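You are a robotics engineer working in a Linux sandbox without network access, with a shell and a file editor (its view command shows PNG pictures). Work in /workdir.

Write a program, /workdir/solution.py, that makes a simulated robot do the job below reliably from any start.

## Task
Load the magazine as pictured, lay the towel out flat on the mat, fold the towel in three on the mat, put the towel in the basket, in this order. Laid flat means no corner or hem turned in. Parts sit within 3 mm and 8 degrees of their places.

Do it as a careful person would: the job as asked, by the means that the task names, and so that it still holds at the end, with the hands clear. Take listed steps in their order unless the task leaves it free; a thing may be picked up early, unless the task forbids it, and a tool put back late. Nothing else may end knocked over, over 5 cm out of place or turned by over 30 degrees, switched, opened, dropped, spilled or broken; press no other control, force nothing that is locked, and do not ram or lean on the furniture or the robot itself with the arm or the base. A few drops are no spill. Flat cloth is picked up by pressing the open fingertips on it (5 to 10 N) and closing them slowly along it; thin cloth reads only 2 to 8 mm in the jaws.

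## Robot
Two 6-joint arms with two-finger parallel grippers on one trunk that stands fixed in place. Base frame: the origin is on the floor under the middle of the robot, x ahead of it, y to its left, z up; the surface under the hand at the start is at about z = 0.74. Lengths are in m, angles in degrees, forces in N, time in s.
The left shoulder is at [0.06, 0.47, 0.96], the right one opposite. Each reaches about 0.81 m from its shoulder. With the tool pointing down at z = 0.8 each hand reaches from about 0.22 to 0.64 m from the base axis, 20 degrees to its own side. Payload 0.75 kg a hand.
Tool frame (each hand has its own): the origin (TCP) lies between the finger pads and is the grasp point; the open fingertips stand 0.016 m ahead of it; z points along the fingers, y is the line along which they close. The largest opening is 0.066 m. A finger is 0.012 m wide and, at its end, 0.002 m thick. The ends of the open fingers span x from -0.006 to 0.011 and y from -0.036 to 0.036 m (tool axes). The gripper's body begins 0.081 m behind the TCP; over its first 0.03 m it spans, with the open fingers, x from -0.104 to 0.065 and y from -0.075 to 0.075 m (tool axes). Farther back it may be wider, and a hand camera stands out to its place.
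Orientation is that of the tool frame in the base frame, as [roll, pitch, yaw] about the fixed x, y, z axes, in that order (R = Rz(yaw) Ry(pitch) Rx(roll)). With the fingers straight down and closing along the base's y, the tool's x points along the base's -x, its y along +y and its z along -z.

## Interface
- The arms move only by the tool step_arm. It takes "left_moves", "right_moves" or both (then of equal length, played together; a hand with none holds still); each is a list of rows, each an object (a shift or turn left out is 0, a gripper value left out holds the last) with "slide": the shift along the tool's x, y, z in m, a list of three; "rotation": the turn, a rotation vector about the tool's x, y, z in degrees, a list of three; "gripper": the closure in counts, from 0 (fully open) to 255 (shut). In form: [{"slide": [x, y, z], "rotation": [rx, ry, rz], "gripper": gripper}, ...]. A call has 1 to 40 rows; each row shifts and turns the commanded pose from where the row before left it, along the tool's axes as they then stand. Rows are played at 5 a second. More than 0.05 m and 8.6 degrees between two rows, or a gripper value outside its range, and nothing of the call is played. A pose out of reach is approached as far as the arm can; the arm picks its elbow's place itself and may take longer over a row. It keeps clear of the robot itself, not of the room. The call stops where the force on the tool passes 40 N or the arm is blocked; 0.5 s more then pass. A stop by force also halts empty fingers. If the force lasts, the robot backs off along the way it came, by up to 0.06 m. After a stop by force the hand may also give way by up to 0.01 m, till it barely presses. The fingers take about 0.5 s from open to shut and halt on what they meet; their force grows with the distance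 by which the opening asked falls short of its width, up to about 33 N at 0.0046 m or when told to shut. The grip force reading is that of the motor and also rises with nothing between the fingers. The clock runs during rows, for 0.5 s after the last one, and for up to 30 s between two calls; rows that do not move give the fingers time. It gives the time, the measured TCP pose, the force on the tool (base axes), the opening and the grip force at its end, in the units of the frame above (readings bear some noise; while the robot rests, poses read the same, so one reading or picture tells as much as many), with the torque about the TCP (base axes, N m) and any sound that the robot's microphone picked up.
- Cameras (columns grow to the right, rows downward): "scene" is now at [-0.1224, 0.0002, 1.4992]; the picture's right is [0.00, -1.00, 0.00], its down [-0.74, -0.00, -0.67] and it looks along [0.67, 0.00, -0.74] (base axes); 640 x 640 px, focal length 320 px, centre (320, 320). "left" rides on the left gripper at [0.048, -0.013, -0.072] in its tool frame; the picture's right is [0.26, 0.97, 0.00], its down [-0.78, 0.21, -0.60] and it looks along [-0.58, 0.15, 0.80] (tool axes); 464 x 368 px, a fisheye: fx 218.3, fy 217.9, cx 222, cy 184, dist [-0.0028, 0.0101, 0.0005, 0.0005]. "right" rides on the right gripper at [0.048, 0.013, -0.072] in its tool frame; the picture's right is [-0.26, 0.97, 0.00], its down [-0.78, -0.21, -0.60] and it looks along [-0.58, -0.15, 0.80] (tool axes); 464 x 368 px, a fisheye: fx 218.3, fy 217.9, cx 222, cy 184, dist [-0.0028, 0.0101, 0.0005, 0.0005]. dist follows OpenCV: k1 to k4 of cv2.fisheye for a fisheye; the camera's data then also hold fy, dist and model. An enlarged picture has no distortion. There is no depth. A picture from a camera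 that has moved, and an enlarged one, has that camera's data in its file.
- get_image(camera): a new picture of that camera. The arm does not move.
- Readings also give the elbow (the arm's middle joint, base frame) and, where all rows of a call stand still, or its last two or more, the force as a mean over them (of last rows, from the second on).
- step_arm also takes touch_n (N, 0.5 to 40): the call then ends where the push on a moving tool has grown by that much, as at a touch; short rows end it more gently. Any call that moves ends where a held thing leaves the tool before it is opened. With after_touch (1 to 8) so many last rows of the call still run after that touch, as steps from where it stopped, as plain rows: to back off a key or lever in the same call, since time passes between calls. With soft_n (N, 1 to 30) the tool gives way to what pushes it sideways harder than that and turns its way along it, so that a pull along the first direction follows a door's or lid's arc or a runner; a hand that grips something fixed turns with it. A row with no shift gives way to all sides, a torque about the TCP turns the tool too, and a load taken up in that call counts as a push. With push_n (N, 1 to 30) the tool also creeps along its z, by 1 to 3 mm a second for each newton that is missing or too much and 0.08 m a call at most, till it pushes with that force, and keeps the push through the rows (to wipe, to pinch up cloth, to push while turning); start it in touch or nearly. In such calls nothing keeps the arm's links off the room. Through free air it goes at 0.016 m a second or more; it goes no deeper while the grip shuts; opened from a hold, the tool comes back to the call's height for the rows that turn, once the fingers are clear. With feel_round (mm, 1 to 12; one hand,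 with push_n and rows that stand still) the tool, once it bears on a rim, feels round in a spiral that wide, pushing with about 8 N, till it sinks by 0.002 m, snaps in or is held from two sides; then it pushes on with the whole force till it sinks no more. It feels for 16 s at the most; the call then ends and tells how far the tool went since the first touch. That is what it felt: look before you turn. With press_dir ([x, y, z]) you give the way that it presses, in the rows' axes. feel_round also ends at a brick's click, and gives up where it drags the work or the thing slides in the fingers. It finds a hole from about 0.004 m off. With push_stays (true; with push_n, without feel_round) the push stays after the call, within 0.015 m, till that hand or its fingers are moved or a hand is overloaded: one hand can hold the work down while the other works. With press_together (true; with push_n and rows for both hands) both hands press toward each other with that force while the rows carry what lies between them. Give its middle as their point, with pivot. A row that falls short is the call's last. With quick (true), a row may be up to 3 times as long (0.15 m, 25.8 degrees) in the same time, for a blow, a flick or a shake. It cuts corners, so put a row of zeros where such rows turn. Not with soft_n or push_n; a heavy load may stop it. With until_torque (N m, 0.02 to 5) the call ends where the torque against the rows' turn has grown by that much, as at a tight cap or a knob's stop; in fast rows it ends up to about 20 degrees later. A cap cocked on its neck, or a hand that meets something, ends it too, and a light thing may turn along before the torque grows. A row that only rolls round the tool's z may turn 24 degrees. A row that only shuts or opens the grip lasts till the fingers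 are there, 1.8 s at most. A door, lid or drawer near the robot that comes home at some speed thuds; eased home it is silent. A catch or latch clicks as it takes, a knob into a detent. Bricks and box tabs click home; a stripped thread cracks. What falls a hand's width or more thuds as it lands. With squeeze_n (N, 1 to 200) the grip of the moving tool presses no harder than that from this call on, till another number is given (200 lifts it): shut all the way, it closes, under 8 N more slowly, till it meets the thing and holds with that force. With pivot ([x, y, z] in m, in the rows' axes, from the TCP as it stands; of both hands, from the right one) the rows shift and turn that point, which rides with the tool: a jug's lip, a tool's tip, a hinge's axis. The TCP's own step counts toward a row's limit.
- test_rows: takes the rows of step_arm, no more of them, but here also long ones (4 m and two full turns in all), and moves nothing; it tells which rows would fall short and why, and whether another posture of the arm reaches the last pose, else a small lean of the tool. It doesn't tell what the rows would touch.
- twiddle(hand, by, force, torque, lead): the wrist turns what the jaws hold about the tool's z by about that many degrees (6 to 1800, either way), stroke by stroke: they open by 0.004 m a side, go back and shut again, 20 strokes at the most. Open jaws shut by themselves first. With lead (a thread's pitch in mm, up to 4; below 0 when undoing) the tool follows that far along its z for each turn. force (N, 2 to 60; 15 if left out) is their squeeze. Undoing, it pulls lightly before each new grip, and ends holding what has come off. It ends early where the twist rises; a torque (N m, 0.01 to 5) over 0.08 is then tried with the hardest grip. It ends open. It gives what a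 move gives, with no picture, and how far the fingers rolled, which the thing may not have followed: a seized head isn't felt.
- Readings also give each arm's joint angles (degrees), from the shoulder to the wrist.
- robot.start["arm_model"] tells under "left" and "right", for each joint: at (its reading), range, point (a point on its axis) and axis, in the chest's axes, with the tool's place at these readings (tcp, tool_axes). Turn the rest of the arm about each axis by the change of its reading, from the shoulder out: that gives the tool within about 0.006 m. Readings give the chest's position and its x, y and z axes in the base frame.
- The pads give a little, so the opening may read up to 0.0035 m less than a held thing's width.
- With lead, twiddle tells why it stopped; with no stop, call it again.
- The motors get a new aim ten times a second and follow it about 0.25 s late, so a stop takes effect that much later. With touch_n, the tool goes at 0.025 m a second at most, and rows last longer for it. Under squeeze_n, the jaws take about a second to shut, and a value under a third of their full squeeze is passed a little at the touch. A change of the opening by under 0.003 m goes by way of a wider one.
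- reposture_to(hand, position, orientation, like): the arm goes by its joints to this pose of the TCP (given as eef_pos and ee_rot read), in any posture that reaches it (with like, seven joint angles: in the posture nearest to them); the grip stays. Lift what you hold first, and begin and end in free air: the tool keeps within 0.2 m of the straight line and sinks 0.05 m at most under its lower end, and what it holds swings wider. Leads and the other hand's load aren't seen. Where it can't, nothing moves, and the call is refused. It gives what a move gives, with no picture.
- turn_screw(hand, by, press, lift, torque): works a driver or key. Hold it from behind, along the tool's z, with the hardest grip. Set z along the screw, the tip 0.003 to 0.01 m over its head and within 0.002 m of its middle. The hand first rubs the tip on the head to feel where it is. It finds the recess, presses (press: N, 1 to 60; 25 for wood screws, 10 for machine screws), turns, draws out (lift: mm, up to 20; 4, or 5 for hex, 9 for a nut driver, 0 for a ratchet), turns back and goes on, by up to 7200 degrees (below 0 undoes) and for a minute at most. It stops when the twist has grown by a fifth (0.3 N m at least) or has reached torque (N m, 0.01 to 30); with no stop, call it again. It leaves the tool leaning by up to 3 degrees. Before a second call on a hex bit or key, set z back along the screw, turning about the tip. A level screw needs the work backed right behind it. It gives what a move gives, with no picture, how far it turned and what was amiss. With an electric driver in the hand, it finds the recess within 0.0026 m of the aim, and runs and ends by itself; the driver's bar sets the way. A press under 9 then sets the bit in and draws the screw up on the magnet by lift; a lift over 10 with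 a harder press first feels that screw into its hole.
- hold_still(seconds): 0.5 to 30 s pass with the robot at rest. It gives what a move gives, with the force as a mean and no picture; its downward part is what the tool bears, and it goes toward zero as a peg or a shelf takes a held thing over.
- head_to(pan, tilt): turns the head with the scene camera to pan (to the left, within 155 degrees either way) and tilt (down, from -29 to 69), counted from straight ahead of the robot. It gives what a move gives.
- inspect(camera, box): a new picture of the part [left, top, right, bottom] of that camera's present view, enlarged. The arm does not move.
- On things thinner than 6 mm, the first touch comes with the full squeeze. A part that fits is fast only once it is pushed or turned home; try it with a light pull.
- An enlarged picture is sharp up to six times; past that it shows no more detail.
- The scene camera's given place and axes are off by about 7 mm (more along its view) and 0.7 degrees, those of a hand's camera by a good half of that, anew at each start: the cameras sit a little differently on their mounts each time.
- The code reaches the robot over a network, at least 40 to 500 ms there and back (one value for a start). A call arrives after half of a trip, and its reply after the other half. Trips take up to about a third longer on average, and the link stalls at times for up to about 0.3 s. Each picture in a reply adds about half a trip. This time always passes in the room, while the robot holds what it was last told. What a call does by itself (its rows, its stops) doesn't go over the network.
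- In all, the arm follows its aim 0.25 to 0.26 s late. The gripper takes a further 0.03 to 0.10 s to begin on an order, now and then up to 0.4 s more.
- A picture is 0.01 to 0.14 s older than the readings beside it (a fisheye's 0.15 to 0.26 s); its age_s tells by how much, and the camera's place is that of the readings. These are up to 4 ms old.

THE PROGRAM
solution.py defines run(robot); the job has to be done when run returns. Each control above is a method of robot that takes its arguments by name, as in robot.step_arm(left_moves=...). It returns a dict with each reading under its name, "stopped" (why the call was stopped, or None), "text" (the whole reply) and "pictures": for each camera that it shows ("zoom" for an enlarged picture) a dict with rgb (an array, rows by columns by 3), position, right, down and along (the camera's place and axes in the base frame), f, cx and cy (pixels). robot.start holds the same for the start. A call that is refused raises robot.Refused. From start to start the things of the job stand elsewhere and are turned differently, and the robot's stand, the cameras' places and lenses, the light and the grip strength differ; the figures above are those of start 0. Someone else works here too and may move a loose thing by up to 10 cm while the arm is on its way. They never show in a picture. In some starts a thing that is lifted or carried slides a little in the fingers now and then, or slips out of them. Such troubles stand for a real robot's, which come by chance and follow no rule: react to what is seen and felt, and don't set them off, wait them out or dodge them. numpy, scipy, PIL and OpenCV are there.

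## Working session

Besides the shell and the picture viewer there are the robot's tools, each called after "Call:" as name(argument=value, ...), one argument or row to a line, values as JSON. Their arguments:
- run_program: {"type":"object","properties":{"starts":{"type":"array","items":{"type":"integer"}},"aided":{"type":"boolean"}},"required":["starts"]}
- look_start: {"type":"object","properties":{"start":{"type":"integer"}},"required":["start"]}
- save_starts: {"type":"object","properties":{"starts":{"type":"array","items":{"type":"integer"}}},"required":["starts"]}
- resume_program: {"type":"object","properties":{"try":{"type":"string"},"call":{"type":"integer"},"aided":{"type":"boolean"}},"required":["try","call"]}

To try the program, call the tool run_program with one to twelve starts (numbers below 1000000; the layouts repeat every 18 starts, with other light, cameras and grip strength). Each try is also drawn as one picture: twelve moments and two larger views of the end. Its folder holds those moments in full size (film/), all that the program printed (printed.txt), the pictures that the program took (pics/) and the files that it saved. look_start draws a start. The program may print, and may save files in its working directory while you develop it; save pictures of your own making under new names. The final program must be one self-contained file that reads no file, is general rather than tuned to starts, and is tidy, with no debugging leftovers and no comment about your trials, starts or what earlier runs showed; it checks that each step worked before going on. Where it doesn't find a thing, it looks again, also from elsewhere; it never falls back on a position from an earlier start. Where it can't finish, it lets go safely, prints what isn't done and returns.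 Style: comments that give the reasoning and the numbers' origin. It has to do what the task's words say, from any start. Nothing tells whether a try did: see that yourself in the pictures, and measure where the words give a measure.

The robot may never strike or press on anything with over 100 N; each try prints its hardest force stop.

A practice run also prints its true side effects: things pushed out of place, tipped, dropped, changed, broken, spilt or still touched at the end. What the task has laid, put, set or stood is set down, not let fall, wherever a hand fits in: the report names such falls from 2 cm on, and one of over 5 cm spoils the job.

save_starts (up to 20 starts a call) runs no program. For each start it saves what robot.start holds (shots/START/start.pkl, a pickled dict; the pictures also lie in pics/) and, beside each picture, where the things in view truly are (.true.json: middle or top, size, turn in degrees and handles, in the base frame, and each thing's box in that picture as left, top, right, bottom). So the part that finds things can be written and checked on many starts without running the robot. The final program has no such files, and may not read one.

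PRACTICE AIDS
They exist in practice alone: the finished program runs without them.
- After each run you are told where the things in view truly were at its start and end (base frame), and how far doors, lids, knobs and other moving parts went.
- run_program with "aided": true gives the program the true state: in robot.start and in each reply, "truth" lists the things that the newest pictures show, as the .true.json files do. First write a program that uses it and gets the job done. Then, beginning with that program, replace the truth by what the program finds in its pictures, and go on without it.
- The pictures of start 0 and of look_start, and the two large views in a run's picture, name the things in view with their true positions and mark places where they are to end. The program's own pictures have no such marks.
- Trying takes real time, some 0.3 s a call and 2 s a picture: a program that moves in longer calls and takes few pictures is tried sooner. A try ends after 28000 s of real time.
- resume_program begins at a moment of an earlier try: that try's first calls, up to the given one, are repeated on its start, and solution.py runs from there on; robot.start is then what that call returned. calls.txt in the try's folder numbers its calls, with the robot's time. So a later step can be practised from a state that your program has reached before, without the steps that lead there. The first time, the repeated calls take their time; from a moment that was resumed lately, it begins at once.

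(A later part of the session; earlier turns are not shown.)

```bash
cd /workdir && cat src/e_magazine.py; cat dev/tr_mag.py dev/e15.py
```

```text
# ----------------------------------------------------------------------------
# Loading the magazine
# ----------------------------------------------------------------------------

# A tip is a short cylinder under a dome; the cover is a clear disc with a yellow rim and hub.
TIP_RADIUS, TIP_SHANK = 0.008, 0.015
TIP_HEIGHT = TIP_SHANK + TIP_RADIUS
COVER_RADIUS, HUB_RADIUS, HUB_HEIGHT, HOLE_RADIUS = 0.062, 0.0172, 0.020, 0.0057


def tip_outline(base, axis, eye):
    """Points and outward normals of a tip's outline as seen from `eye`, for one or many bases.
    The first 9 are on the dome, the next 9 on the foot, the last 6 on the sides."""
    base = np.asarray(base, float)[..., None, :]
    sight = unit(eye - base - TIP_SHANK / 2 * axis)
    side = unit(np.cross(axis, sight))
    angles = np.radians(np.linspace(10, 170, 9))[:, None]
    front = np.cross(side, axis) * np.where(sight @ axis < 0, -1, 1)[..., None]
    dome = np.cos(angles) * side + np.sin(angles) * np.cross(sight, side)
    foot = np.cos(angles) * side + np.sin(angles) * front
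    flanks = np.array([[-1], [1]] * 3) * side
    heights = TIP_SHANK * np.r_[[1] * 9, [0] * 9, 0.2, 0.2, 0.5, 0.5, 0.8, 0.8][:, None]
    points = base + heights * axis + TIP_RADIUS * np.concatenate([dome, foot, flanks], -2)
    return points, np.concatenate([dome, unit(np.cos(angles) * side - np.sin(angles) * np.cross(sight, side)), flanks], -2)


def tip_scores(view, bases, axis=UP):
    """How well a tip's outline fits the picture at each base, from 0 to 1: the colour must
    change across the outline all round, and be alike just outside it."""
    scale = view.f[0] / norm(bases.mean(0) - view.p)
    image = np.log(blur(view.rgb, max(0.0006 * scale, 0.7)) + 8)
    points, normals = tip_outline(bases, axis, view.p)
    pixels = view.project(points + 0.0045 * normals)
    inner, outer = (sample(image, view.project(points + step * normals)) for step in (-0.0015, 0.0015))
    step, beyond = norm(inner - outer), norm(sample(image, pixels) - outer)
    return (np.clip((step - beyond) / 0.25, -0.5, 1) * view.inside(pixels)).mean(-1)


def is_copper(view, base, axis=UP):
    points = base + np.linspace(0.3, 0.9, 7)[:, None] * TIP_HEIGHT * axis
    r, g, b = sample(blur(view.rgb, 1.5), view.project(points)).mean(0)
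    return r > 1.35 * b


def hidden_pixels(view, room, cover):
    """Mask of the picture's parts that show the magazine, the card or the cover's hub."""
    magazine, card = room.magazine, room.card
    plate = Rectangle(at_height(magazine.centre, PLATE_Z), magazine.yaw, [PLATE_SIDE] * 2).corners()
    circle = np.array([direction(a) for a in range(0, 360, 20)])
    foot = card.corners()[:2]
    solids = [np.vstack([plate, plate - 0.008 * UP]),
              np.vstack([magazine.centre + 0.06 * circle + z * UP for z in (-0.012, 0.011)]),
              np.vstack([foot, foot + CARD_HEIGHT * (UP + np.tan(CARD_LEAN) * card.axes[0])])]
    if cover is not None:
        solids.append(np.vstack([cover + HUB_RADIUS * circle + z * UP for z in (0, HUB_HEIGHT)]))
    mask = np.zeros(view.rgb.shape[:2], np.uint8)
    for solid in solids:
        cv2.fillConvexPoly(mask, cv2.convexHull(np.round(view.project(solid)).astype(np.int32)), 1)
    return mask


def find_tips(view, centre, half, hidden=None):
    """The upright tips on a square of the table, best first. None is sought in the mask `hidden`."""
    plan = Plan(centre, half, 0.002)
    bases = plan.grid(TABLE_Z)
    scores = tip_scores(view, bases.reshape(-1, 3)).reshape(plan.size, -1).astype(np.float32)
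    if hidden is not None:
        scores[sample(hidden, view.project(bases + TIP_SHANK * UP)) > 0] = 0
    tips = []
    while scores.max() > 0.66:
        cell = cv2.minMaxLoc(scores)[3]
        tips.append(Part(plan.points(cell, TABLE_Z), "plain" if is_copper(view, plan.points(cell, TABLE_Z)) else "coated"))
        cv2.circle(scores, cell, 7, 0, -1)
    return tips


def yellowness(rgb):
    r, g, b = np.moveaxis(blur(rgb, 0.8), -1, 0)
    return np.clip((np.minimum(r, 1.3 * g) - b) / (r + b + 30) - 2 * np.maximum(r - 1.5 * g, 0) / (r + 30), 0, 1)


def find_cover(view, centre, half, z=TABLE_Z):
    """The middle of the cover's underside on a level square, by its yellow rim and hub, or None."""
    plan = Plan(centre, half, 0.001)
    yellow = yellowness(view.rgb)
    radius = norm(np.dstack(np.meshgrid(*[np.arange(-70, 71) * plan.cell] * 2)))

    def mean(height, inner, outer):
        ring = ((radius >= inner) & (radius < outer)).astype(np.float32)
        return cv2.filter2D(plan.draw(view, z + height, yellow), -1, ring / ring.sum())

    rim = mean(0.003, COVER_RADIUS - 0.0015, COVER_RADIUS + 0.0015) - mean(0.003, COVER_RADIUS + 0.005, COVER_RADIUS + 0.008)
    _, score, _, cell = cv2.minMaxLoc(np.minimum(rim, mean(HUB_HEIGHT, 0.007, 0.013)))
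    return plan.points(cell, z) if score > 0.08 else None


YAWS = np.arange(-150, 91, 15)      # what the left wrist reaches all over its side


class Part:
    """A loose part that stands on its foot: a plain or a coated tip, or the cover."""

    def __init__(self, foot, kind):
        self.foot, self.kind, self.is_tip = foot, kind, kind != "cover"
        self.radius, self.height = (TIP_RADIUS, TIP_HEIGHT) if self.is_tip else (HUB_RADIUS, HUB_HEIGHT)

    def grip(self, lean):
        """From the foot to the finger ends. A tip is held as low as leaves the fingers' lower
        corners over the cup's rim when it is nearly home; the hub, clear of the cover's disc."""
        return ((0.010 if self.is_tip else 0.008) + 0.006 * abs(np.sin(np.radians(lean)))) * UP

    def locate(self, view, foot, reach, held=False):
        """The foot's place by the part's outline near `foot`, or None."""
        if self.is_tip:
            points, normals = tip_outline(foot, UP, view.p)
            used = np.r_[1:8, 10:17] if held else slice(None)       # the fingers hide the flanks
            shift, share = place_outline(view, points[used], normals[used], reach, False)
        else:
            # The hub's light top, against its hole and against the ground beyond it.
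            ways = np.array([direction(heading(foot - view.p) + a) for a in range(-180, 180, 15)])
            far = ways[9:16]
            shift, share = place_outline(view, foot + HUB_HEIGHT * UP + np.vstack([HOLE_RADIUS * ways, HUB_RADIUS * far]),
                                         np.vstack([ways, -far]), reach, True)
        return foot + shift if share > 0.45 else None

    def carrying(self, magazine, goal, yaws, lean):
        """The hand's poses that carry the part to over its place: low, so that it has little
        way to fall, and round the pin."""
        centre = magazine.centre
        distance, first = norm((self.foot - centre)[:2]), heading(self.foot - centre)
        # 1 cm over standing tips; then 7 mm over those in their cups, or over the pin.
        low = max(TABLE_Z + TIP_HEIGHT + 0.010, self.foot[2] + 0.015)
        high, rise = (CUP_FLOOR_Z + TIP_HEIGHT + 0.007, 0.09) if self.is_tip else (PIN_Z + 0.007, 0.09)
        feet = [at_height(self.foot, low)]
        if distance > rise + (0.03 if self.is_tip else 0.07):
            feet.append(at_height(centre + (rise + (0.02 if self.is_tip else 0.06)) * direction(first), low))
        if not self.is_tip:
            feet.append(at_height(feet[-1], CUP_FLOOR_Z + TIP_HEIGHT))
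        feet.append(at_height(centre + min(distance, rise) * direction(first), high))
        swing = wrap(heading(goal - centre) - first)
        if self.is_tip and abs(swing) > 60:
            feet.append(at_height(centre + 0.055 * direction(first + swing / 2), high))
        feet = np.array(feet + [at_height(goal, high)])
        way = np.r_[0, np.cumsum(norm(np.diff(feet, axis=0)) + 1e-6)]
        return [(foot + self.grip(lean), pointing(np.interp(gone, [0, way[-1]], yaws), lean)) for foot, gone in zip(feet, way)]


def fit_cup(view, cup, R):
    """A cup's place by those edges that a hand over it, with axes R, leaves in sight; or None."""
    ways = np.array([direction(heading(R[:, 0]) + a) for a in range(-66, 67, 11)] * 2)
    outward = np.repeat([1, -1], 13)
    points = cup + np.repeat([CUP_OUTER, CUP_INNER], 13)[:, None] * ways
    # A wall that faces the camera is bounded by its foot, any other by its rim.
    points[:, 2] = np.where(np.sum((view.p - points) * ways, 1) * outward > 0, CUP_FLOOR_Z + 0.0005, CUP_RIM_Z - 0.001)
    shift, share = place_outline(view, points, outward[:, None] * ways, 0.006, True)
    return cup + shift if share > 0.6 else None


class Loader:
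    """Loads the magazine with the left hand as its card shows: the plain (copper) tips into
    the black cups, the coated (grey) ones into the blue cups, then the cover onto the pin."""

    def __init__(self, rig, room):
        self.rig, self.room, self.arm, self.magazine = rig, room, rig.left, room.magazine
        self.filled, self.tips, self.cover = set(), [], None
        self.shifts = []            # where the hand's camera saw cups, against the head's
        self.failures = []          # (foot, yaw) of the attempts that came to nothing

    def free_cups(self, kind):
        """Farthest first: the near ones leave most freedom for tips that are awkward to take."""
        cups = [k for k in range(CUP_COUNT) if k not in self.filled and self.magazine.blue[k] == (kind == "coated")]
        return sorted(cups, key=lambda k: -norm(self.magazine.cups[k] - self.arm.shoulder))

    def note_obstacles(self):
        feet = [tip.foot for tip in self.tips] + [self.magazine.cups[k] for k in self.filled]
        self.room.posts = [(foot, TIP_RADIUS, foot[2] + TIP_HEIGHT, TIP_RADIUS) for foot in feet]
        if self.cover is not None:
            foot = self.cover.foot
            self.room.posts += [(foot, HUB_RADIUS, foot[2] + HUB_HEIGHT, 0), (foot, COVER_RADIUS + 0.002, foot[2] + 0.006, 0)]

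    def survey(self):
        """Find the loose parts anew: with the head, and behind the magazine with the hand."""
        rig, room, arm = self.rig, self.room, self.arm
        withdraw(rig, room, arm)
        middle = room.mat.centre + [0.02, 0.42, 0]
        view = rig.look_over(middle, 0.32)
        cover = find_cover(view, middle, 0.4)
        self.cover = None if cover is None else Part(cover, "cover")
        found = find_tips(view, middle, 0.34, hidden_pixels(view, room, cover))
        wanted = {kind: len(self.free_cups(kind)) for kind in ("plain", "coated")}

        def best(kind):
            return [tip for tip in found if tip.kind == kind][:wanted[kind]]

        self.tips = best("plain") + best("coated")
        self.note_obstacles()
        if len(self.tips) < sum(wanted.values()):
            p = at_height(self.magazine.centre, TABLE_Z + 0.17)
            travel(rig, room, arm, p, arm.leaned_out(p, pointing(0, 22)), MAX_OPENING)
            behind = self.magazine.centre + [0.08, 0.02, 0]
            view = rig.close_up(arm, behind, 0.16)
            found += [tip for tip in find_tips(view, behind, 0.12, hidden_pixels(view, room, cover))
                      if all(norm(tip.foot - other.foot) > 0.014 for other in found)]
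            self.tips = best("plain") + best("coated")
            self.note_obstacles()

    def stances(self, part, foot, lean, spare):
        """The yaws, each with a cost, at which the hand fits round the part at this foot."""
        arm, p, outward = self.arm, foot + part.grip(lean), heading(foot - self.arm.shoulder)
        found = []
        for yaw in YAWS:
            R = pointing(yaw, lean)
            if all(arm.reaches(p + step, R) for step in (0.008 * direction(outward), 0.035 * UP)):
                free = self.room.clearance(p, R, 2 * part.radius + spare, skip=part.foot)
                if free > 0.002:
                    # Narrow gaps count against a yaw, and so does a nearly straight wrist, which turns wildly.
                    straight = max(15 - np.degrees(abs(arm.solve(p, R)[4])), 0)
                    failed = sum(norm(foot - other) < 0.01 and abs(yaw - tried) < 20 for other, tried in self.failures)
                    found.append((abs(wrap(yaw - outward)) + 8000 * max(0.008 - free, 0) + 5 * straight + 80 * failed, yaw))
        return found

    def plan(self, part, goal):
        """The hand's yaws at the part and at its place, and its lean, which has to be the same at
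        both; None if there are none. Upright fingers that face away from the shoulder are best."""
        for lean in sorted(range(-24, 37, 4), key=lambda lean: abs(lean) + 10 * (lean < 0)):
            places = self.stances(part, goal, lean, 0.008)
            picks = self.stances(part, part.foot, lean, 0.014) if places else []
            pairs = sorted((cost + other + abs(pick - place) / 2, pick, place) for cost, pick in picks for other, place in places)
            for _, *yaws in pairs[:8]:
                joints = self.arm.solve(part.foot + part.grip(lean), pointing(yaws[0], lean))
                if self.room.passable(self.arm, joints, part.carrying(self.magazine, goal, yaws, lean), 2 * part.radius, part.foot):
                    return yaws, lean
        return None

    def holds(self, part):
        """The jaws read up to 3.5 mm less than what they hold (robot's data)."""
        return abs(self.arm.opening - 2 * part.radius + 0.0015) < 0.003

    def pick(self, part, yaw, lean):
        """Look at the part from just over it, take it and lift it 15 mm. Returns its foot in
        the tool's axes, or None if it is not there or not held."""
        rig, arm, grip = self.rig, self.arm, part.grip(lean)
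        travel(rig, self.room, arm, part.foot + (part.height + 0.014) * UP, pointing(yaw, lean), min(2 * part.radius + 0.028, MAX_OPENING))
        view = rig.close_up(arm, part.foot + 0.01 * UP, part.radius + 0.022)
        if part.is_tip:
            seen = [tip.foot for tip in find_tips(view, part.foot, 0.012) if tip.kind == part.kind]
            foot = part.locate(view, seen[0], 0.002) if seen else None
        else:
            foot = part.locate(view, part.foot, 0.01)
        if foot is None:
            return None
        part.foot = foot
        rig.go(arm, foot + grip + 0.012 * UP, speed=0.06, opening=2 * part.radius + 0.014)
        rig.correct(arm)
        rig.go(arm, foot + grip, speed=0.04)
        if abs((arm.pose()[0] - foot - grip)[2]) > 0.0015:
            # The first correction can overshoot; the second starts from a settled arm.
            rig.correct(arm)
            rig.go(arm, foot + grip + 0.012 * UP, speed=0.06)
            rig.go(arm, foot + grip, speed=0.04)
        p, R = arm.pose()
        held = R.T @ (foot - p) * [1, 0, 1]         # the jaws centre it between them
        rig.grip(arm, 0.0, rest=3)
        if self.holds(part):
            rig.go(arm, foot + grip + 0.015 * UP, speed=0.08, rest=1)
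            p, R = arm.pose()
            seen = part.locate(rig.close_up(arm, p + R @ held + 0.01 * UP, part.radius + 0.022), p + R @ held, 0.005, held=True)
            if self.holds(part):
                return held if seen is None else R.T @ (seen - p)
        self.let_go(part)
        return None

    def let_go(self, part):
        rig, arm = self.rig, self.arm
        above = arm.aim()[0] + 0.025 * UP
        rig.grip(arm, 2 * part.radius + 0.009, rest=1)
        # The robot stops once when it notices that the part stays behind.
        if rig.go(arm, above, speed=0.06):
            rig.go(arm, above, speed=0.06)

    def insert(self, part, held, goal, mouth):
        """Lower the held part's foot through the height `mouth` to `goal`; True once it is in."""
        rig, arm = self.rig, self.arm
        hand = goal - arm.aim()[1] @ held
        # A part that has caught stays at the mouth; one that is halfway is as good as in.
        slack = min((mouth - goal[2]) / 2, 0.006)

        def short_by(z):
            p, R = arm.pose()
            return (p + R @ held)[2] - z

        for z in (mouth + 0.011, mouth + 0.003):
            rig.go(arm, hand + (z - goal[2]) * UP, speed=0.04)
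            rig.correct(arm)
        # In steps of about 1 cm, so that a part that has caught is pressed with a few newtons only.
        for z in np.linspace(mouth, goal[2], int(round((mouth - goal[2]) / 0.012)) + 1)[1:]:
            if rig.go(arm, hand + (z - goal[2]) * UP, speed=0.025) or short_by(z) > slack:
                rig.take(rig.robot.step_arm(left_moves=[{"slide": [0.0, 0.0, 0.0]}] * 3, push_n=8, feel_round=4,
                                            press_dir=(arm.tcp[1].T @ -UP).tolist()))
                rig.anchor(arm)
                break
        return short_by(goal[2]) < slack

    def move(self, part, goal, yaws, lean):
        """Take a part to its place; True if it was let go there."""
        rig, arm = self.rig, self.arm
        self.failures.append((part.foot, yaws[0]))      # of no account once the part has left that place
        held = self.pick(part, yaws[0], lean)
        if held is None:
            return False
        path = part.carrying(self.magazine, goal, yaws, lean)
        stopped = rig.move({arm: path}, speed=0.15, rest=1)
        for _ in range(3):
            if stopped or not self.holds(part):
                break
            if part.is_tip:
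                cup = fit_cup(rig.close_up(arm, goal + 0.02 * UP, 0.032), goal, arm.pose()[1])
                if cup is not None:
                    self.shifts.append(cup - goal)
            shift = self.shifts[-1] if part.is_tip and cup is not None else np.median(self.shifts or [np.zeros(3)], axis=0)
            # A tip goes as deep as leaves the fingers over the rim; the last millimetres it settles by itself.
            spare = max(0.0015 + (part.grip(lean) + path[-1][1] @ held)[2], 0.0005) if part.is_tip else 0
            if self.insert(part, held, goal + shift + spare * UP, CUP_RIM_Z if part.is_tip else PIN_Z):
                arrived = self.holds(part)
                self.let_go(part)
                return arrived
            stopped = rig.move({arm: path[-1:]}, speed=0.05, rest=1)
        if self.holds(part):
            # It would not go in: back to where it stood, to be taken anew.
            rig.move({arm: path[::-1] + [(part.foot - path[0][1] @ held, path[0][1])]}, speed=0.06)
        self.let_go(part)
        return False

    def load(self, kind):
        """Fill the free cups for one kind of tip."""
        for _ in range(16):
            cups = self.free_cups(kind)
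            if not cups:
                return
            tips = sorted((tip for tip in self.tips if tip.kind == kind), key=lambda tip: -norm(tip.foot - self.arm.shoulder))
            jobs = ((tip, k, self.plan(tip, self.magazine.cups[k])) for k in cups for tip in tips)
            tip, k, plan = next((job for job in jobs if job[2]), (None, None, None))
            if plan and self.move(tip, self.magazine.cups[k], *plan):
                self.filled.add(k)
                self.tips.remove(tip)
                self.note_obstacles()
            else:
                self.survey()
        raise Trouble("not all %s tips are in the magazine" % kind)

    def close(self):
        """Put the cover on, and see that it lies on the post."""
        goal = at_height(self.magazine.centre, POST_Z)
        for _ in range(4):
            plan = self.cover and self.plan(self.cover, goal)
            if plan and self.move(self.cover, goal, *plan):
                self.cover.foot = goal
                self.note_obstacles()
            withdraw(self.rig, self.room, self.arm)
            seen = find_cover(self.rig.look_over(goal, 0.1), goal, 0.09, POST_Z)
            if seen is not None and norm(seen - goal) < 0.005:
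                return
            self.survey()
        raise Trouble("the cover is not on the magazine")

    def run(self):
        self.survey()
        self.load("plain")
        self.load("coated")
        self.close()
trace(Loader,'survey',lambda s,a,r:([t.kind[0] for t in s.tips],s.cover and s.cover.foot))
trace(Loader,'pick',lambda s,a,r:(a[0].kind,a[0].foot,int(a[1]),a[2],None if r is None else mm(r),s.arm.opening))
trace(Loader,'insert',lambda s,a,r:(r,mm(s.shifts[-1]),mm(s.arm.pose()[0]+s.arm.pose()[1]@a[1]-a[2])))
trace(Loader,'move')
def main(robot):
    rig,mat=begin(robot); rig.look(); room=Room(rig,mat); log('call',rig.robot.n)
    try: Loader(rig,room).run()
    except Trouble as e: print(e)
    print('call',rig.robot.n)
```

```bash
cd /workdir && wc -l src/*.py && cat build.sh && cat dev/hooks.py && cat src/h_laundry.py
```

```text
   202 src/a_geometry.py
   337 src/b_arm.py
   206 src/c_calibration.py
   310 src/d_room.py
   372 src/e_magazine.py
   125 src/f_towel.py
   326 src/g_hands.py
   383 src/h_laundry.py
  2261 total
#!/bin/bash
# usage: build.sh experiment.py   (dev build)
cd /workdir; cat src/[a-y]_*.py > lib.py; cat lib.py dev/hooks.py "$@" > solution.py; python3 chk.py solution.py

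# ---- development hooks (not part of the final program) ----
import pickle, time, base64, zlib
np.set_printoptions(precision=4,suppress=True,linewidth=170)
_N=[0]; LAGS=[]
def log(*a):
    with open('log.txt','a') as f: print(*a,file=f)
def mm(x): return (np.asarray(x)*1e3).round(1)
def trace(cls,name,fmt=lambda s,a,r:r):
    f=getattr(cls,name)
    def g(s,*a,**k):
        r=f(s,*a,**k); log('[%.0f #%d v%d]'%(_RIG[0].reply['time_s'],_RIG[0].robot.n,_N[0]),name,fmt(s,a,r)); return r
    setattr(cls,name,g)
_RIG=[None]
def _wrap():
    c0=Rig._correct
    def corr(self,view,arm):
        v=c0(self,view,arm); _N[0]+=1
        d={k:x for k,x in v.__dict__.items()}; d['rgb']=cv2.imencode('.png',v.rgb[...,::-1])[1]
        d['cam']=arm.name if arm else 'scene'; d['poses']={a.name:a.pose() for a in self.arms}; d['open']={a.name:a.opening for a in self.arms}
        import traceback; d['who']=[f.name for f in traceback.extract_stack()[-7:-1]]
        d['t']=self.reply['time_s']; d['truth']=getattr(self,'truth',None); v.n=_N[0]
        pickle.dump(d,open('v%03d.pkl'%_N[0],'wb')); return v
    Rig._correct=corr
    t0=Rig.take
    def take(self,r):
        if 'truth' in r: self.truth=r['truth']
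        odd={k:x for k,x in r.items() if not k.startswith(('left_','right_','chest','head','time','left joints','right joints','text','truth','pictures')) and x}
        odd={k:x for k,x in odd.items() if not k.startswith(('stopped ','stops so')) and 'stops so far' not in k}
        if odd: log('  [%.0f]'%r['time_s'],str(odd)[:260])
        return t0(self,r)
    Rig.take=take
_wrap()
def dump_state(rig,mat):
    pickle.dump(dict(head=rig.head_fix,mat=(mat.centre,mat.yaw),arms={a.name:(a.offsets,a.shift,a.mount) for a in rig.arms}),open('state.pkl','wb'))
def show(rig,arm,tag=''):
    p,R=arm.pose(); q,Q=arm.aim()
    log('  [%.0f]'%rig.reply['time_s'],tag,arm.name,p.round(4),'err',((p-q)*1e3).round(1),np.degrees(turn_vector(R@Q.T)).round(1),'F',arm.force,'w',arm.opening)
def truth(rig,name):
    return [t for t in rig.truth if t['name']==name]
def run(robot):
    t0=time.time()
    try: main(robot)
    except Exception as e:
        import traceback; log(traceback.format_exc()); print('EXC',repr(e),[f.name for f in traceback.extract_tb(e.__traceback__)][2:])
    finally:
        pickle.dump(LAGS,open('lags.pkl','wb')); print('wall',round(time.time()-t0))
def towel_truth(rig):
    t=truth(rig,'towel'); return (np.array(t[0]['own_corners'])+rig.tshift,t[0]['lies_open']) if t else (None,None)
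def begin(robot):
    rig=Rig(robot); mat=calibrate(rig); dump_state(rig,mat)
    if 'truth' in robot.start: rig.tshift=mat.centre-[x for x in robot.start['truth'] if x['name']=='mat'][0]['top']
    return rig,mat
_c0=Rig.look; _e0=Rig.enlarge
class _Spy:
    def __init__(s,robot,rig): s.r=robot; s.rig=rig; s.n=0
    def __getattr__(s,k):
        f=getattr(s.r,k)
        if not callable(f) or k=='Refused': return f
        def g(**kw):
            r=f(**kw); s.n+=1
            if isinstance(r,dict) and 'truth' in r: s.rig.truth=r['truth']
            return r
        return g
_i0=Rig.__init__
def _init(self,robot): _i0(self,robot); _RIG[0]=self; self.robot=_Spy(robot,self)
Rig.__init__=_init
def resume(robot,run):
    """state of an earlier run is embedded by build.sh as STATE"""
    st,model,tm=pickle.loads(zlib.decompress(base64.b64decode(STATE)))
    class R0:
        Refused=robot.Refused
        def __getattr__(s,k): return getattr(robot,k)
    r=R0(); r.start=dict(robot.hold_still(seconds=0.5)); r.start['arm_model']=model
    r.start['pictures']={n:robot.get_image(camera=n)['pictures'][n] for n in ('left','right')}
    rig=Rig(r); rig.head_fix=st['head']; mat=Rectangle(st['mat'][0],st['mat'][1],[0.36,0.36]); rig.tshift=mat.centre-tm
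    for a in rig.arms:
        a.offsets,a.shift,a.mount=st['arms'][a.name]; a.goal=a.joints+a.offsets; rig.anchor(a)
    dump_state(rig,mat); rig.look()
    return rig,mat


# ----------------------------------------------------------------------------
# The towel: laying it flat, folding it and putting it away
# ----------------------------------------------------------------------------

FARTHEST = 0.712                # from a shoulder to a fingertip on the mat, with the hand leaned till its camera nearly touches


def slope(span, drop):
    """(distance to go, height) along a run that lays hanging cloth down. The hand must go
    sideways faster than it sinks, or the cloth piles up under it; the last 3 cm pull it taut."""
    return [(0.03 + (span - 0.03) * share, drop * share) for share in (1, 0.75, 0.5, 0.25, 0)] + [(0, 0)]


class Laundry(Hands):
    """The three steps with the towel."""

    def __init__(self, rig, room):
        super().__init__(rig, room)
        self.ahead, self.across = self.mat.axes
        # The towel is to lie as central on the mat as the farther arm's reach to its far corner
        # allows. The mat has 3 cm to spare on each side.
        arm = max(self.arms, key=lambda arm: norm(self.mat.centre - arm.shoulder))
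        shift = np.clip((norm((self.mat.point([0.14, arm.side * 0.12]) - arm.shoulder)[:2]) - FARTHEST) / 1.4, 0, 0.022)
        self.place = Rectangle(self.mat.point([-shift, arm.side * shift]), self.mat.yaw, [TOWEL_SIDE] * 2)
        self.tried = []             # where heaps have shown corners that were taken in vain

    # --- with one corner in the hand ---

    def trail(self, inward):
        """Let the towel hang from the right hand, then lay it along the front of the table while
        moving to the right. The corner that hung lowest ends up trailing, in the left hand's reach.
        The hand turns so that the way `inward` from its pinch trails too, or the towel would twist."""
        arm, (p, R) = self.right, self.right.aim()
        # The lane begins short of the magazine and stays in sight beyond the trunk.
        lane, first = max(self.mat.centre[0] - 0.06, 0.36), np.clip(self.mat.centre[1] + 0.17, 0.05, 0.12)
        # Along it the arm points about 40 degrees to the left, and the wrist turns 140 from there.
        turned = pointing(40 + np.clip(wrap(yaw_of(R) + 90 - heading(inward) - 40), -140, 140))

        def stage(q, lean):
            return {arm: self.reaching(arm, q, tilted(turned, direction(heading(q - arm.shoulder)), lean))}

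        self.move({arm: self.reaching(arm, at_height(p, TABLE_Z + 0.15), pointing(yaw_of(R)))}, speed=0.15, swing=True)
        stages = [stage(np.array([lane, first - 0.46 + left, TABLE_Z + 0.02 + height]), 120 * height) for left, height in slope(0.46, 0.38)]
        self.move(stage(np.array([lane, (p[1] + first) / 2, TABLE_Z + 0.44]), 50), stages[0], speed=0.2, swing=True, rest=4)
        self.move(*stages[1:], speed=0.15, swing=True)

    def hold_true_corner(self, cloth):
        """Get a real corner into the right hand, and return the opposite one. What looks like a
        corner on a heap may be a fold; then the towel trails short, and its tip is taken instead."""
        corners = sorted(cloth.corners, key=cloth.doubt)
        for _ in range(3):
            # The jaws close across the hem that will later be stretched between the hands.
            corners = [c.led_by(np.cross(c.inward, UP)) for c in corners if all(norm(c.point - p) > 0.015 for p in self.tried)]
            try:
                corner, R = self.first_in_reach(self.right, corners)
            except OutOfReach:
                inward = self.take_anywhere(self.right, self.see())
            else:
                self.tried.append(corner.point)
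                self.take(self.right, corner, R)
                inward = corner.inward
            self.tried = []
            self.trail(inward)
            held = self.right.pose()[0]
            tip = self.see().farthest(lambda outline: norm(outline - held))
            # The diagonal is 0.42 m, of which the pinch and the lifted end take up to 9 cm.
            if norm(tip.point - held) > 0.325:
                return tip
            self.let_go(self.right)
            corners = [tip]
        raise Trouble("no corner of the towel was found")

    def first_in_reach(self, arm, corners):
        """The first corner on the table that a hand can take, with the hand's axes."""
        for corner in corners:
            if self.mat.local(corner.point)[0] > -TABLE_EDGE:
                try:
                    return corner, self.corner_stance(arm, corner, 90)
                except OutOfReach:
                    continue
        raise OutOfReach("no corner of the towel is in the %s hand's reach" % arm.name)

    # --- with two points in the hands ---

    def pair(self, middle, height, width, axes):
        """The stage with the hands on either side of `middle`, their bodies leaned apart if need be."""
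        for tilt in range(0, 41, 5):
            stage = {arm: self.reaching(arm, at_height(middle + arm.side * width / 2 * self.across, MAT_Z + height),
                                        tilted(axes[arm], -arm.side * self.across, tilt)) for arm in self.arms}
            if cdist(*(hand_points(*pose) for pose in stage.values())).min() > 0.04:
                return stage
        raise OutOfReach("the hands are in each other's way")

    def hang(self, middle, drop, axes, most):
        """Lift the towel clear and draw the hands apart till it is taut, which shows in their
        falling behind. Returns their distance."""
        width = min(norm(self.left.pose()[0] - self.right.pose()[0]), most)
        self.move({arm: self.reaching(arm, at_height(arm.aim()[0], TABLE_Z + 0.12), arm.aim()[1]) for arm in self.arms}, speed=0.12)
        self.move(self.pair(middle, drop + 0.07, width, axes), speed=0.15, rest=2)
        while width < most:
            width += 0.012
            self.move(self.pair(middle, drop + 0.07, width, axes), speed=0.06, rest=1)
            reached = norm(self.left.pose()[0] - self.right.pose()[0])
            if width - reached > 0.007:
                return reached - 0.003
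        return width

    def lay(self, drop, most):
        """Lay what hangs between the hands on the mat, moving away from the robot. The hands end
        6 cm short of the far hem's place, as the 3 cm of cloth beyond their pinches are still
        turned back on top."""
        middle, end = self.place.point([-0.06, 0]), self.place.point([TOWEL_SIDE / 2 - 0.058, 0])
        # Both hands turn with the line between them, so that neither twists its corner.
        angle = heading(self.across) - heading(self.left.aim()[0] - self.right.aim()[0])
        axes = {arm: self.turned(arm, angle, middle + arm.side * 0.13 * self.across) for arm in self.arms}
        width = self.hang(middle, drop, axes, most)
        stages = [self.pair(end - left * self.ahead, 0.015 + height, width, axes)
                  for left, height in slope(min(end[0] - TRUNK_X - 0.02, drop + 0.06), drop)]
        self.move(stages[0], speed=0.15, rest=4)
        self.move(*stages[1:], speed=0.12)

    def open_out(self, cloth):
        """From any heap to a towel that lies roughly open, its near corners free.

        Held at a corner and on the far hem 7 cm from the opposite one, the towel hangs in two
        unequal flaps. Laid down so, the longer one is on top, and shows a corner next to the first."""
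        tip = self.hold_true_corner(cloth)
        self.take(self.left, *self.first_in_reach(self.left, [tip.hem_point(self.ahead)]))
        self.lay(0.24, 0.30)
        self.let_go(self.left)
        held = self.right.pose()[0]
        corner = self.see().farthest(lambda outline: -outline @ self.ahead)
        self.take(self.left, *self.first_in_reach(self.left, [corner.led_by(corner.point - held, (0.009, 0.014))]))
        self.lay(0.26, 0.29)
        self.let_go(*self.arms)

    def near_corners(self, cloth):
        """The ends {arm: corner} of a whole hem that faces the robot, or None."""
        best = 0.3, None
        for first in cloth.corners:
            for second in cloth.corners:
                hem = first.point - second.point
                beyond = direction(heading(hem) - 90)
                if (0.21 < norm(hem) < 0.315 and beyond @ self.ahead > 0.6 and (cloth.centre - first.point) @ beyond > 0.06
                        and first.inward @ hem < 0 < second.inward @ hem and min(first.inward @ beyond, second.inward @ beyond) > 0.3):
                    doubt = (cloth.doubt(first) + cloth.doubt(second)) / 2 + 1.5 * abs(norm(hem) - TOWEL_SIDE) + 0.1 * (1 - beyond @ self.ahead)
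                    if doubt < best[0]:
                        best = doubt, {self.left: first, self.right: second}
        if best[1] is None and cloth.share > 0.78:
            # A corner is turned under, but the box shows where it belongs.
            box = cloth.box()
            return {arm: tip.moved(box.point([-1, arm.side] * box.size / 2), box.axes * [[1], [-arm.side]])
                    for arm, tip in zip(self.arms, cloth.tips())}
        return best[1]

    def lay_again(self, corners):
        """Take the near hem's ends and lay the towel anew. The pinches close across that hem:
        their pleats then run along it, and the towel hangs at its full width."""
        beyond = np.cross(corners[self.left].point - corners[self.right].point, UP)
        axes, beside = {}, [parked(self.right)]
        for arm in self.arms:
            axes[arm] = self.corner_stance(arm, corners[arm].led_by(beyond, (0.009, 0.014)), 30, beside)
            beside = self.corner_grip(corners[arm], axes[arm]).course()
        for arm in self.arms:
            self.take(arm, corners[arm], axes[arm])
        self.lay(0.26, 0.29)
        self.let_go(*self.arms)

    def turn_out(self, cloth, done):
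        """Turn out the flap that laying leaves on the far hem. One fingertip holds the towel while
        the other slides against the flap's edge; once a part has tipped over, the rest follows.
        The line is the one where most is missing, or near the middle, and not among those `done`.
        Returns whether there was one."""
        box = cloth.box()
        outline, lines = box.local(cloth.outline), []
        for station in np.linspace(-1, 1, 21) * (box.size[1] / 2 - 0.025):
            hems = outline[np.abs(outline[:, 1] - station) < 0.002, 0]
            if len(hems) and 0.012 < TOWEL_SIDE - np.ptp(hems) < 0.09 and all(abs(s - station) > 0.03 for s in done):
                lines.append((np.ptp(hems) + 0.1 * abs(station), station, hems.min(), hems.max()))
        for _, station, near, far in sorted(lines):
            # The raised fold hides about 8 mm of the flap's width; the stroke begins 2 cm before its edge.
            flap = max(TOWEL_SIDE - (far - near), 0.022) + 0.008
            start, end, hold = (box.point([u, station]) for u in (far - flap - 0.02, far + flap / 2, near + 0.03))
            arm = min(self.arms, key=lambda arm: norm(end - arm.shoulder))
            try:
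                stage = self.fingertips({arm: (start, end), self.other(arm): (hold, hold)}, 5)
            except OutOfReach:
                continue
            self.move(stage(1), speed=0.03, rest=2)
            self.rise(self.arms)
            done.append(station)
            return True
        return False

    def smooth(self, cloth, done):
        """Pull the towel taut where it is narrowest, across or lengthwise, on a line that is not
        among those `done`. Returns whether there was one."""
        box = cloth.box()
        outline, lines = box.local(cloth.outline), []
        for axis in (0, 1):
            for station in np.linspace(-1, 1, 13) * (box.size[1 - axis] / 2 - 0.018):
                hems = outline[np.abs(outline[:, 1 - axis] - station) < 0.002, axis]
                if len(hems) and TOWEL_SIDE - np.ptp(hems) > 0.008 and all(a != axis or abs(s - station) > 0.03 for a, s in done):
                    lines.append((np.ptp(hems), axis, station, hems.min(), hems.max()))
        for _, axis, station, low, high in sorted(lines):
            middle, along = box.centre + station * box.axes[1 - axis], box.axes[axis]
            # What the whole box lacks is made up mostly on the side that is wrinkled.
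            rough = np.array([cloth.unevenness(middle + 0.7 * hem * along, 0.045) for hem in (high, low)]) ** 2
            ends = box.size[axis] / 2 + (TOWEL_SIDE - box.size[axis]) * rough / rough.sum()
            ways = [(middle + (hem - sign * 0.012) * along, middle + sign * (end - 0.008) * along)
                    for sign, hem, end in zip((1, -1), (high, low), ends)]
            try:
                self.tug(dict(zip(self.arms if axis == 1 or station > 0 else self.arms[::-1], ways)))
            except OutOfReach:
                continue
            done.append((axis, station))
            return True
        return False

    def lay_flat(self):
        """Work on the towel till it is seen flat on the mat, and return it as seen."""
        laid, strokes, tugs = False, [], []
        for _ in range(40):
            cloth = self.see()
            # The mat's edge is only 4 mm high, and a hem may reach a little over it.
            placed = self.mat.outside(cloth.outline).max() < 0.012
            flat = placed and cloth.lies_flat()
            if flat and (cloth.share > 0.98 or len(tugs) > 1):
                return cloth
            try:
                if laid and not flat and cloth.share > 0.75 and len(strokes) < 2 and self.turn_out(cloth, strokes):
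                    continue
                if placed and cloth.share > 0.9 and len(tugs) < 2 and self.smooth(cloth, tugs):
                    continue
                if flat:
                    return cloth
                # A hem that has been held and has not opened the towel was a fold.
                corners = cloth.share > (0.7 if laid else 0.5) and self.near_corners(cloth)
                laid, strokes, tugs = True, [], []
                if corners:
                    self.lay_again(corners)
                else:
                    self.open_out(cloth)
            except Trouble as trouble:
                self.recover(trouble)
        raise Trouble("the towel would not lie flat")

    # --- folding ---

    def fold(self, cloth):
        """Fold in three like a Z, in one motion: both side hems are pinched a third from the far
        end, and that line is carried over to the near hem. The far third follows and ends on top."""
        box = cloth.box()
        ahead, third = box.axes[0], box.size[0] / 3
        radius = third - PINCH / 2
        # The hand rolls with the cloth by 25 degrees, or less where the trunk is in its way.
        roll = np.clip(450 * (box.centre[0] - box.size[0] / 2 - TRUNK_X - 0.09), 0, 25)

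        def grip(arm, R):
            return self.grip_for(box.point([third / 2, arm.side * (box.size[1] / 2 - 0.018)]), R, PINCH, -ahead)

        def arc(arm, R):
            """About the first crease."""
            poses = []
            for angle in (45, 70, 90, 115, 140, 160, 180):
                p = box.point([-third / 2 + radius * np.cos(np.radians(angle)), arm.side * (box.size[1] / 2 - 0.018)])
                height = max(0.005 + radius * np.sin(np.radians(angle)), 0.02)
                poses.append(self.reaching(arm, at_height(p, MAT_Z + height), tilted(pointing(yaw_of(R), 4), ahead, roll * angle / 180)))
            return poses

        axes, beside = {}, [parked(self.right)]
        for arm in self.arms:
            axes[arm] = self.stance(arm, lambda R: grip(arm, R).course() + arc(arm, R), box.yaw - 90 * arm.side, 30, 12, PINCH, beside)
            beside = grip(arm, axes[arm]).poses(2)
        grips = {arm: grip(arm, axes[arm]) for arm in self.arms}
        for arm in self.arms:
            self.hover(arm, grips[arm].pose(PINCH), PINCH)
        self.check_unmoved(cloth)
        if not (self.pinch(grips) or self.pinch({arm: grip(arm, axes[arm]) for arm in self.arms if arm not in self.grips})):
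            raise Trouble("a side of the towel was not caught")
        arcs = {arm: arc(arm, axes[arm]) for arm in self.arms}
        self.move(*[dict(zip(arcs, poses)) for poses in zip(*arcs.values())], speed=0.08)
        self.let_go(*self.arms)

    # --- the basket ---

    def stow(self, cloth):
        """Take the strip's right end and draw it over the basket's left rim. Its tail stays in
        touch with the table, which keeps the layers together."""
        arm, box, basket = self.right, cloth.box(), self.room.basket
        across, opening = box.axes[1], 0.064
        edge = box.point([-0.008, -box.size[1] / 2])

        def grip(R):
            return self.grip_for(edge + (opening / 2 - 0.006) * across, R, opening, across, STACK_STEP)

        R = self.stance(arm, lambda R: grip(R).course() + [raised(grip(R).pose(0), 0.1)], box.yaw, 0, 24, opening / 2)
        self.hover(arm, grip(R).pose(opening), MAX_OPENING)
        self.check_unmoved(cloth)
        if not self.pinch({arm: grip(R)}, 6):
            raise Trouble("the folded towel was not caught")
        p, held = arm.aim()
        lift = [{arm: (p + along * across + height * UP, held)} for along, height in ((-0.015, 0), (0.01, 0.04), (0.04, 0.08))]
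        self.move(*lift[1:], speed=0.08, rest=1)
        # A layer that was missed still lies where the strip's near corner was, in the head's sight.
        view = self.rig.look_over(edge + 0.06 * across, 0.13)
        spots = box.point([[u - box.size[0] / 2, v - box.size[1] / 2] for u in np.arange(0.01, 0.035, 0.005) for v in np.arange(0.015, 0.06, 0.005)])
        if np.mean(sample(redness(view.rgb), view.project(spots)) > RED) > 0.15:
            self.move(*lift[1::-1], speed=0.08)
            self.let_go(arm)
            raise Trouble("the towel's lowest layer was not caught")
        turned = rot_z(np.radians(basket.yaw + 90 - box.yaw)) @ R

        def stage(u, height):
            return {arm: self.reaching(arm, at_height(basket.point([u, -0.012]), MAT_Z + height), turned)}

        for first in np.arange(-0.24, -0.07, 0.01):
            tail = basket.point([first - 0.08, 0.06]) + 0.05 * UP
            if self.room.gap(tail[None]) > 0.01 or first > -0.17:
                try:
                    stages = [stage(first, 0.34), stage(first, 0.275), stage(0.4 * first, 0.225)]
                    break
                except OutOfReach:
                    continue
        else:
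            raise OutOfReach("the basket is too far away")
        self.move({arm: self.reaching(arm, at_height(p + 0.05 * across, MAT_Z + 0.2), R)},
                  {arm: self.reaching(arm, at_height(p + 0.05 * across + 0.04 * box.axes[0], MAT_Z + 0.34), R)}, stages[0], speed=0.12, swing=True, rest=4)
        self.move(*stages[1:], stage(0.02, 0.15), stage(0.08, 0.075), stage(0.122, 0.03), stage(0.112, 0.025), speed=0.1)
        self.let_go(arm)

    def is_folded(self, cloth):
        """Whether the towel is a strip a third as wide as it is long. The top layer's hem may
        stand up, and then seems 2 cm further away."""
        width, length = cloth.box().size
        return 0.085 < width < 0.135 and 0.27 < length < 0.325 and cloth.share < 0.42

    def is_stowed(self):
        """Whether the towel lies at full length inside the basket's rim."""
        cloth, basket = self.see(), self.find_basket()
        view = self.rig.look_over(basket.centre, 0.22)
        red = np.argwhere(cv2.morphologyEx((redness(view.rgb) > RED).astype(np.uint8), cv2.MORPH_OPEN, disc(1)))[:, ::-1]
        # What lies inside is seen through the rim's opening or the slots of the near walls.
        beyond = np.min([basket.outside(view.on_plane(red, z)) for z in (TABLE_Z, TABLE_Z + 0.02, BASKET_RIM_Z)], axis=0)
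        on_rim = np.abs(basket.outside(view.on_plane(red, BASKET_RIM_Z)) + 0.002) < 0.002
        return basket.outside(cloth.centre) < 0 and np.mean(beyond > 0.004) < 0.005 and np.mean(on_rim) < 0.005 and cloth.box().size.max() > 0.25

    def find_basket(self):
        """The basket as it stands now."""
        for _ in range(2):
            basket = find_basket(self.rig.look())
            if basket:
                self.room.basket = basket
                return basket
        raise Trouble("the basket was not found")

    def run(self, done):
        """Do the three steps, and keep the list `done` of those that hold."""
        for _ in range(8):
            folded = "folded" in done and self.is_folded(cloth := self.see())
            if not folded:
                done.clear()
                cloth = self.lay_flat()
                done.append("flat")
            try:
                if not folded:
                    self.fold(cloth)
                    cloth = self.see()
                    if not (self.is_folded(cloth) and self.mat.outside(cloth.outline).max() < 0.02):
                        raise Trouble("the fold came out crooked")
                    done.append("folded")
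                self.find_basket()
                self.stow(cloth)
                if not self.is_stowed():
                    done.remove("folded")
                    raise Trouble("the towel does not lie well in the basket")
                done.append("stowed")
                return
            except Trouble as trouble:
                self.recover(trouble)
        raise Trouble("the towel would not be folded and put away")
```

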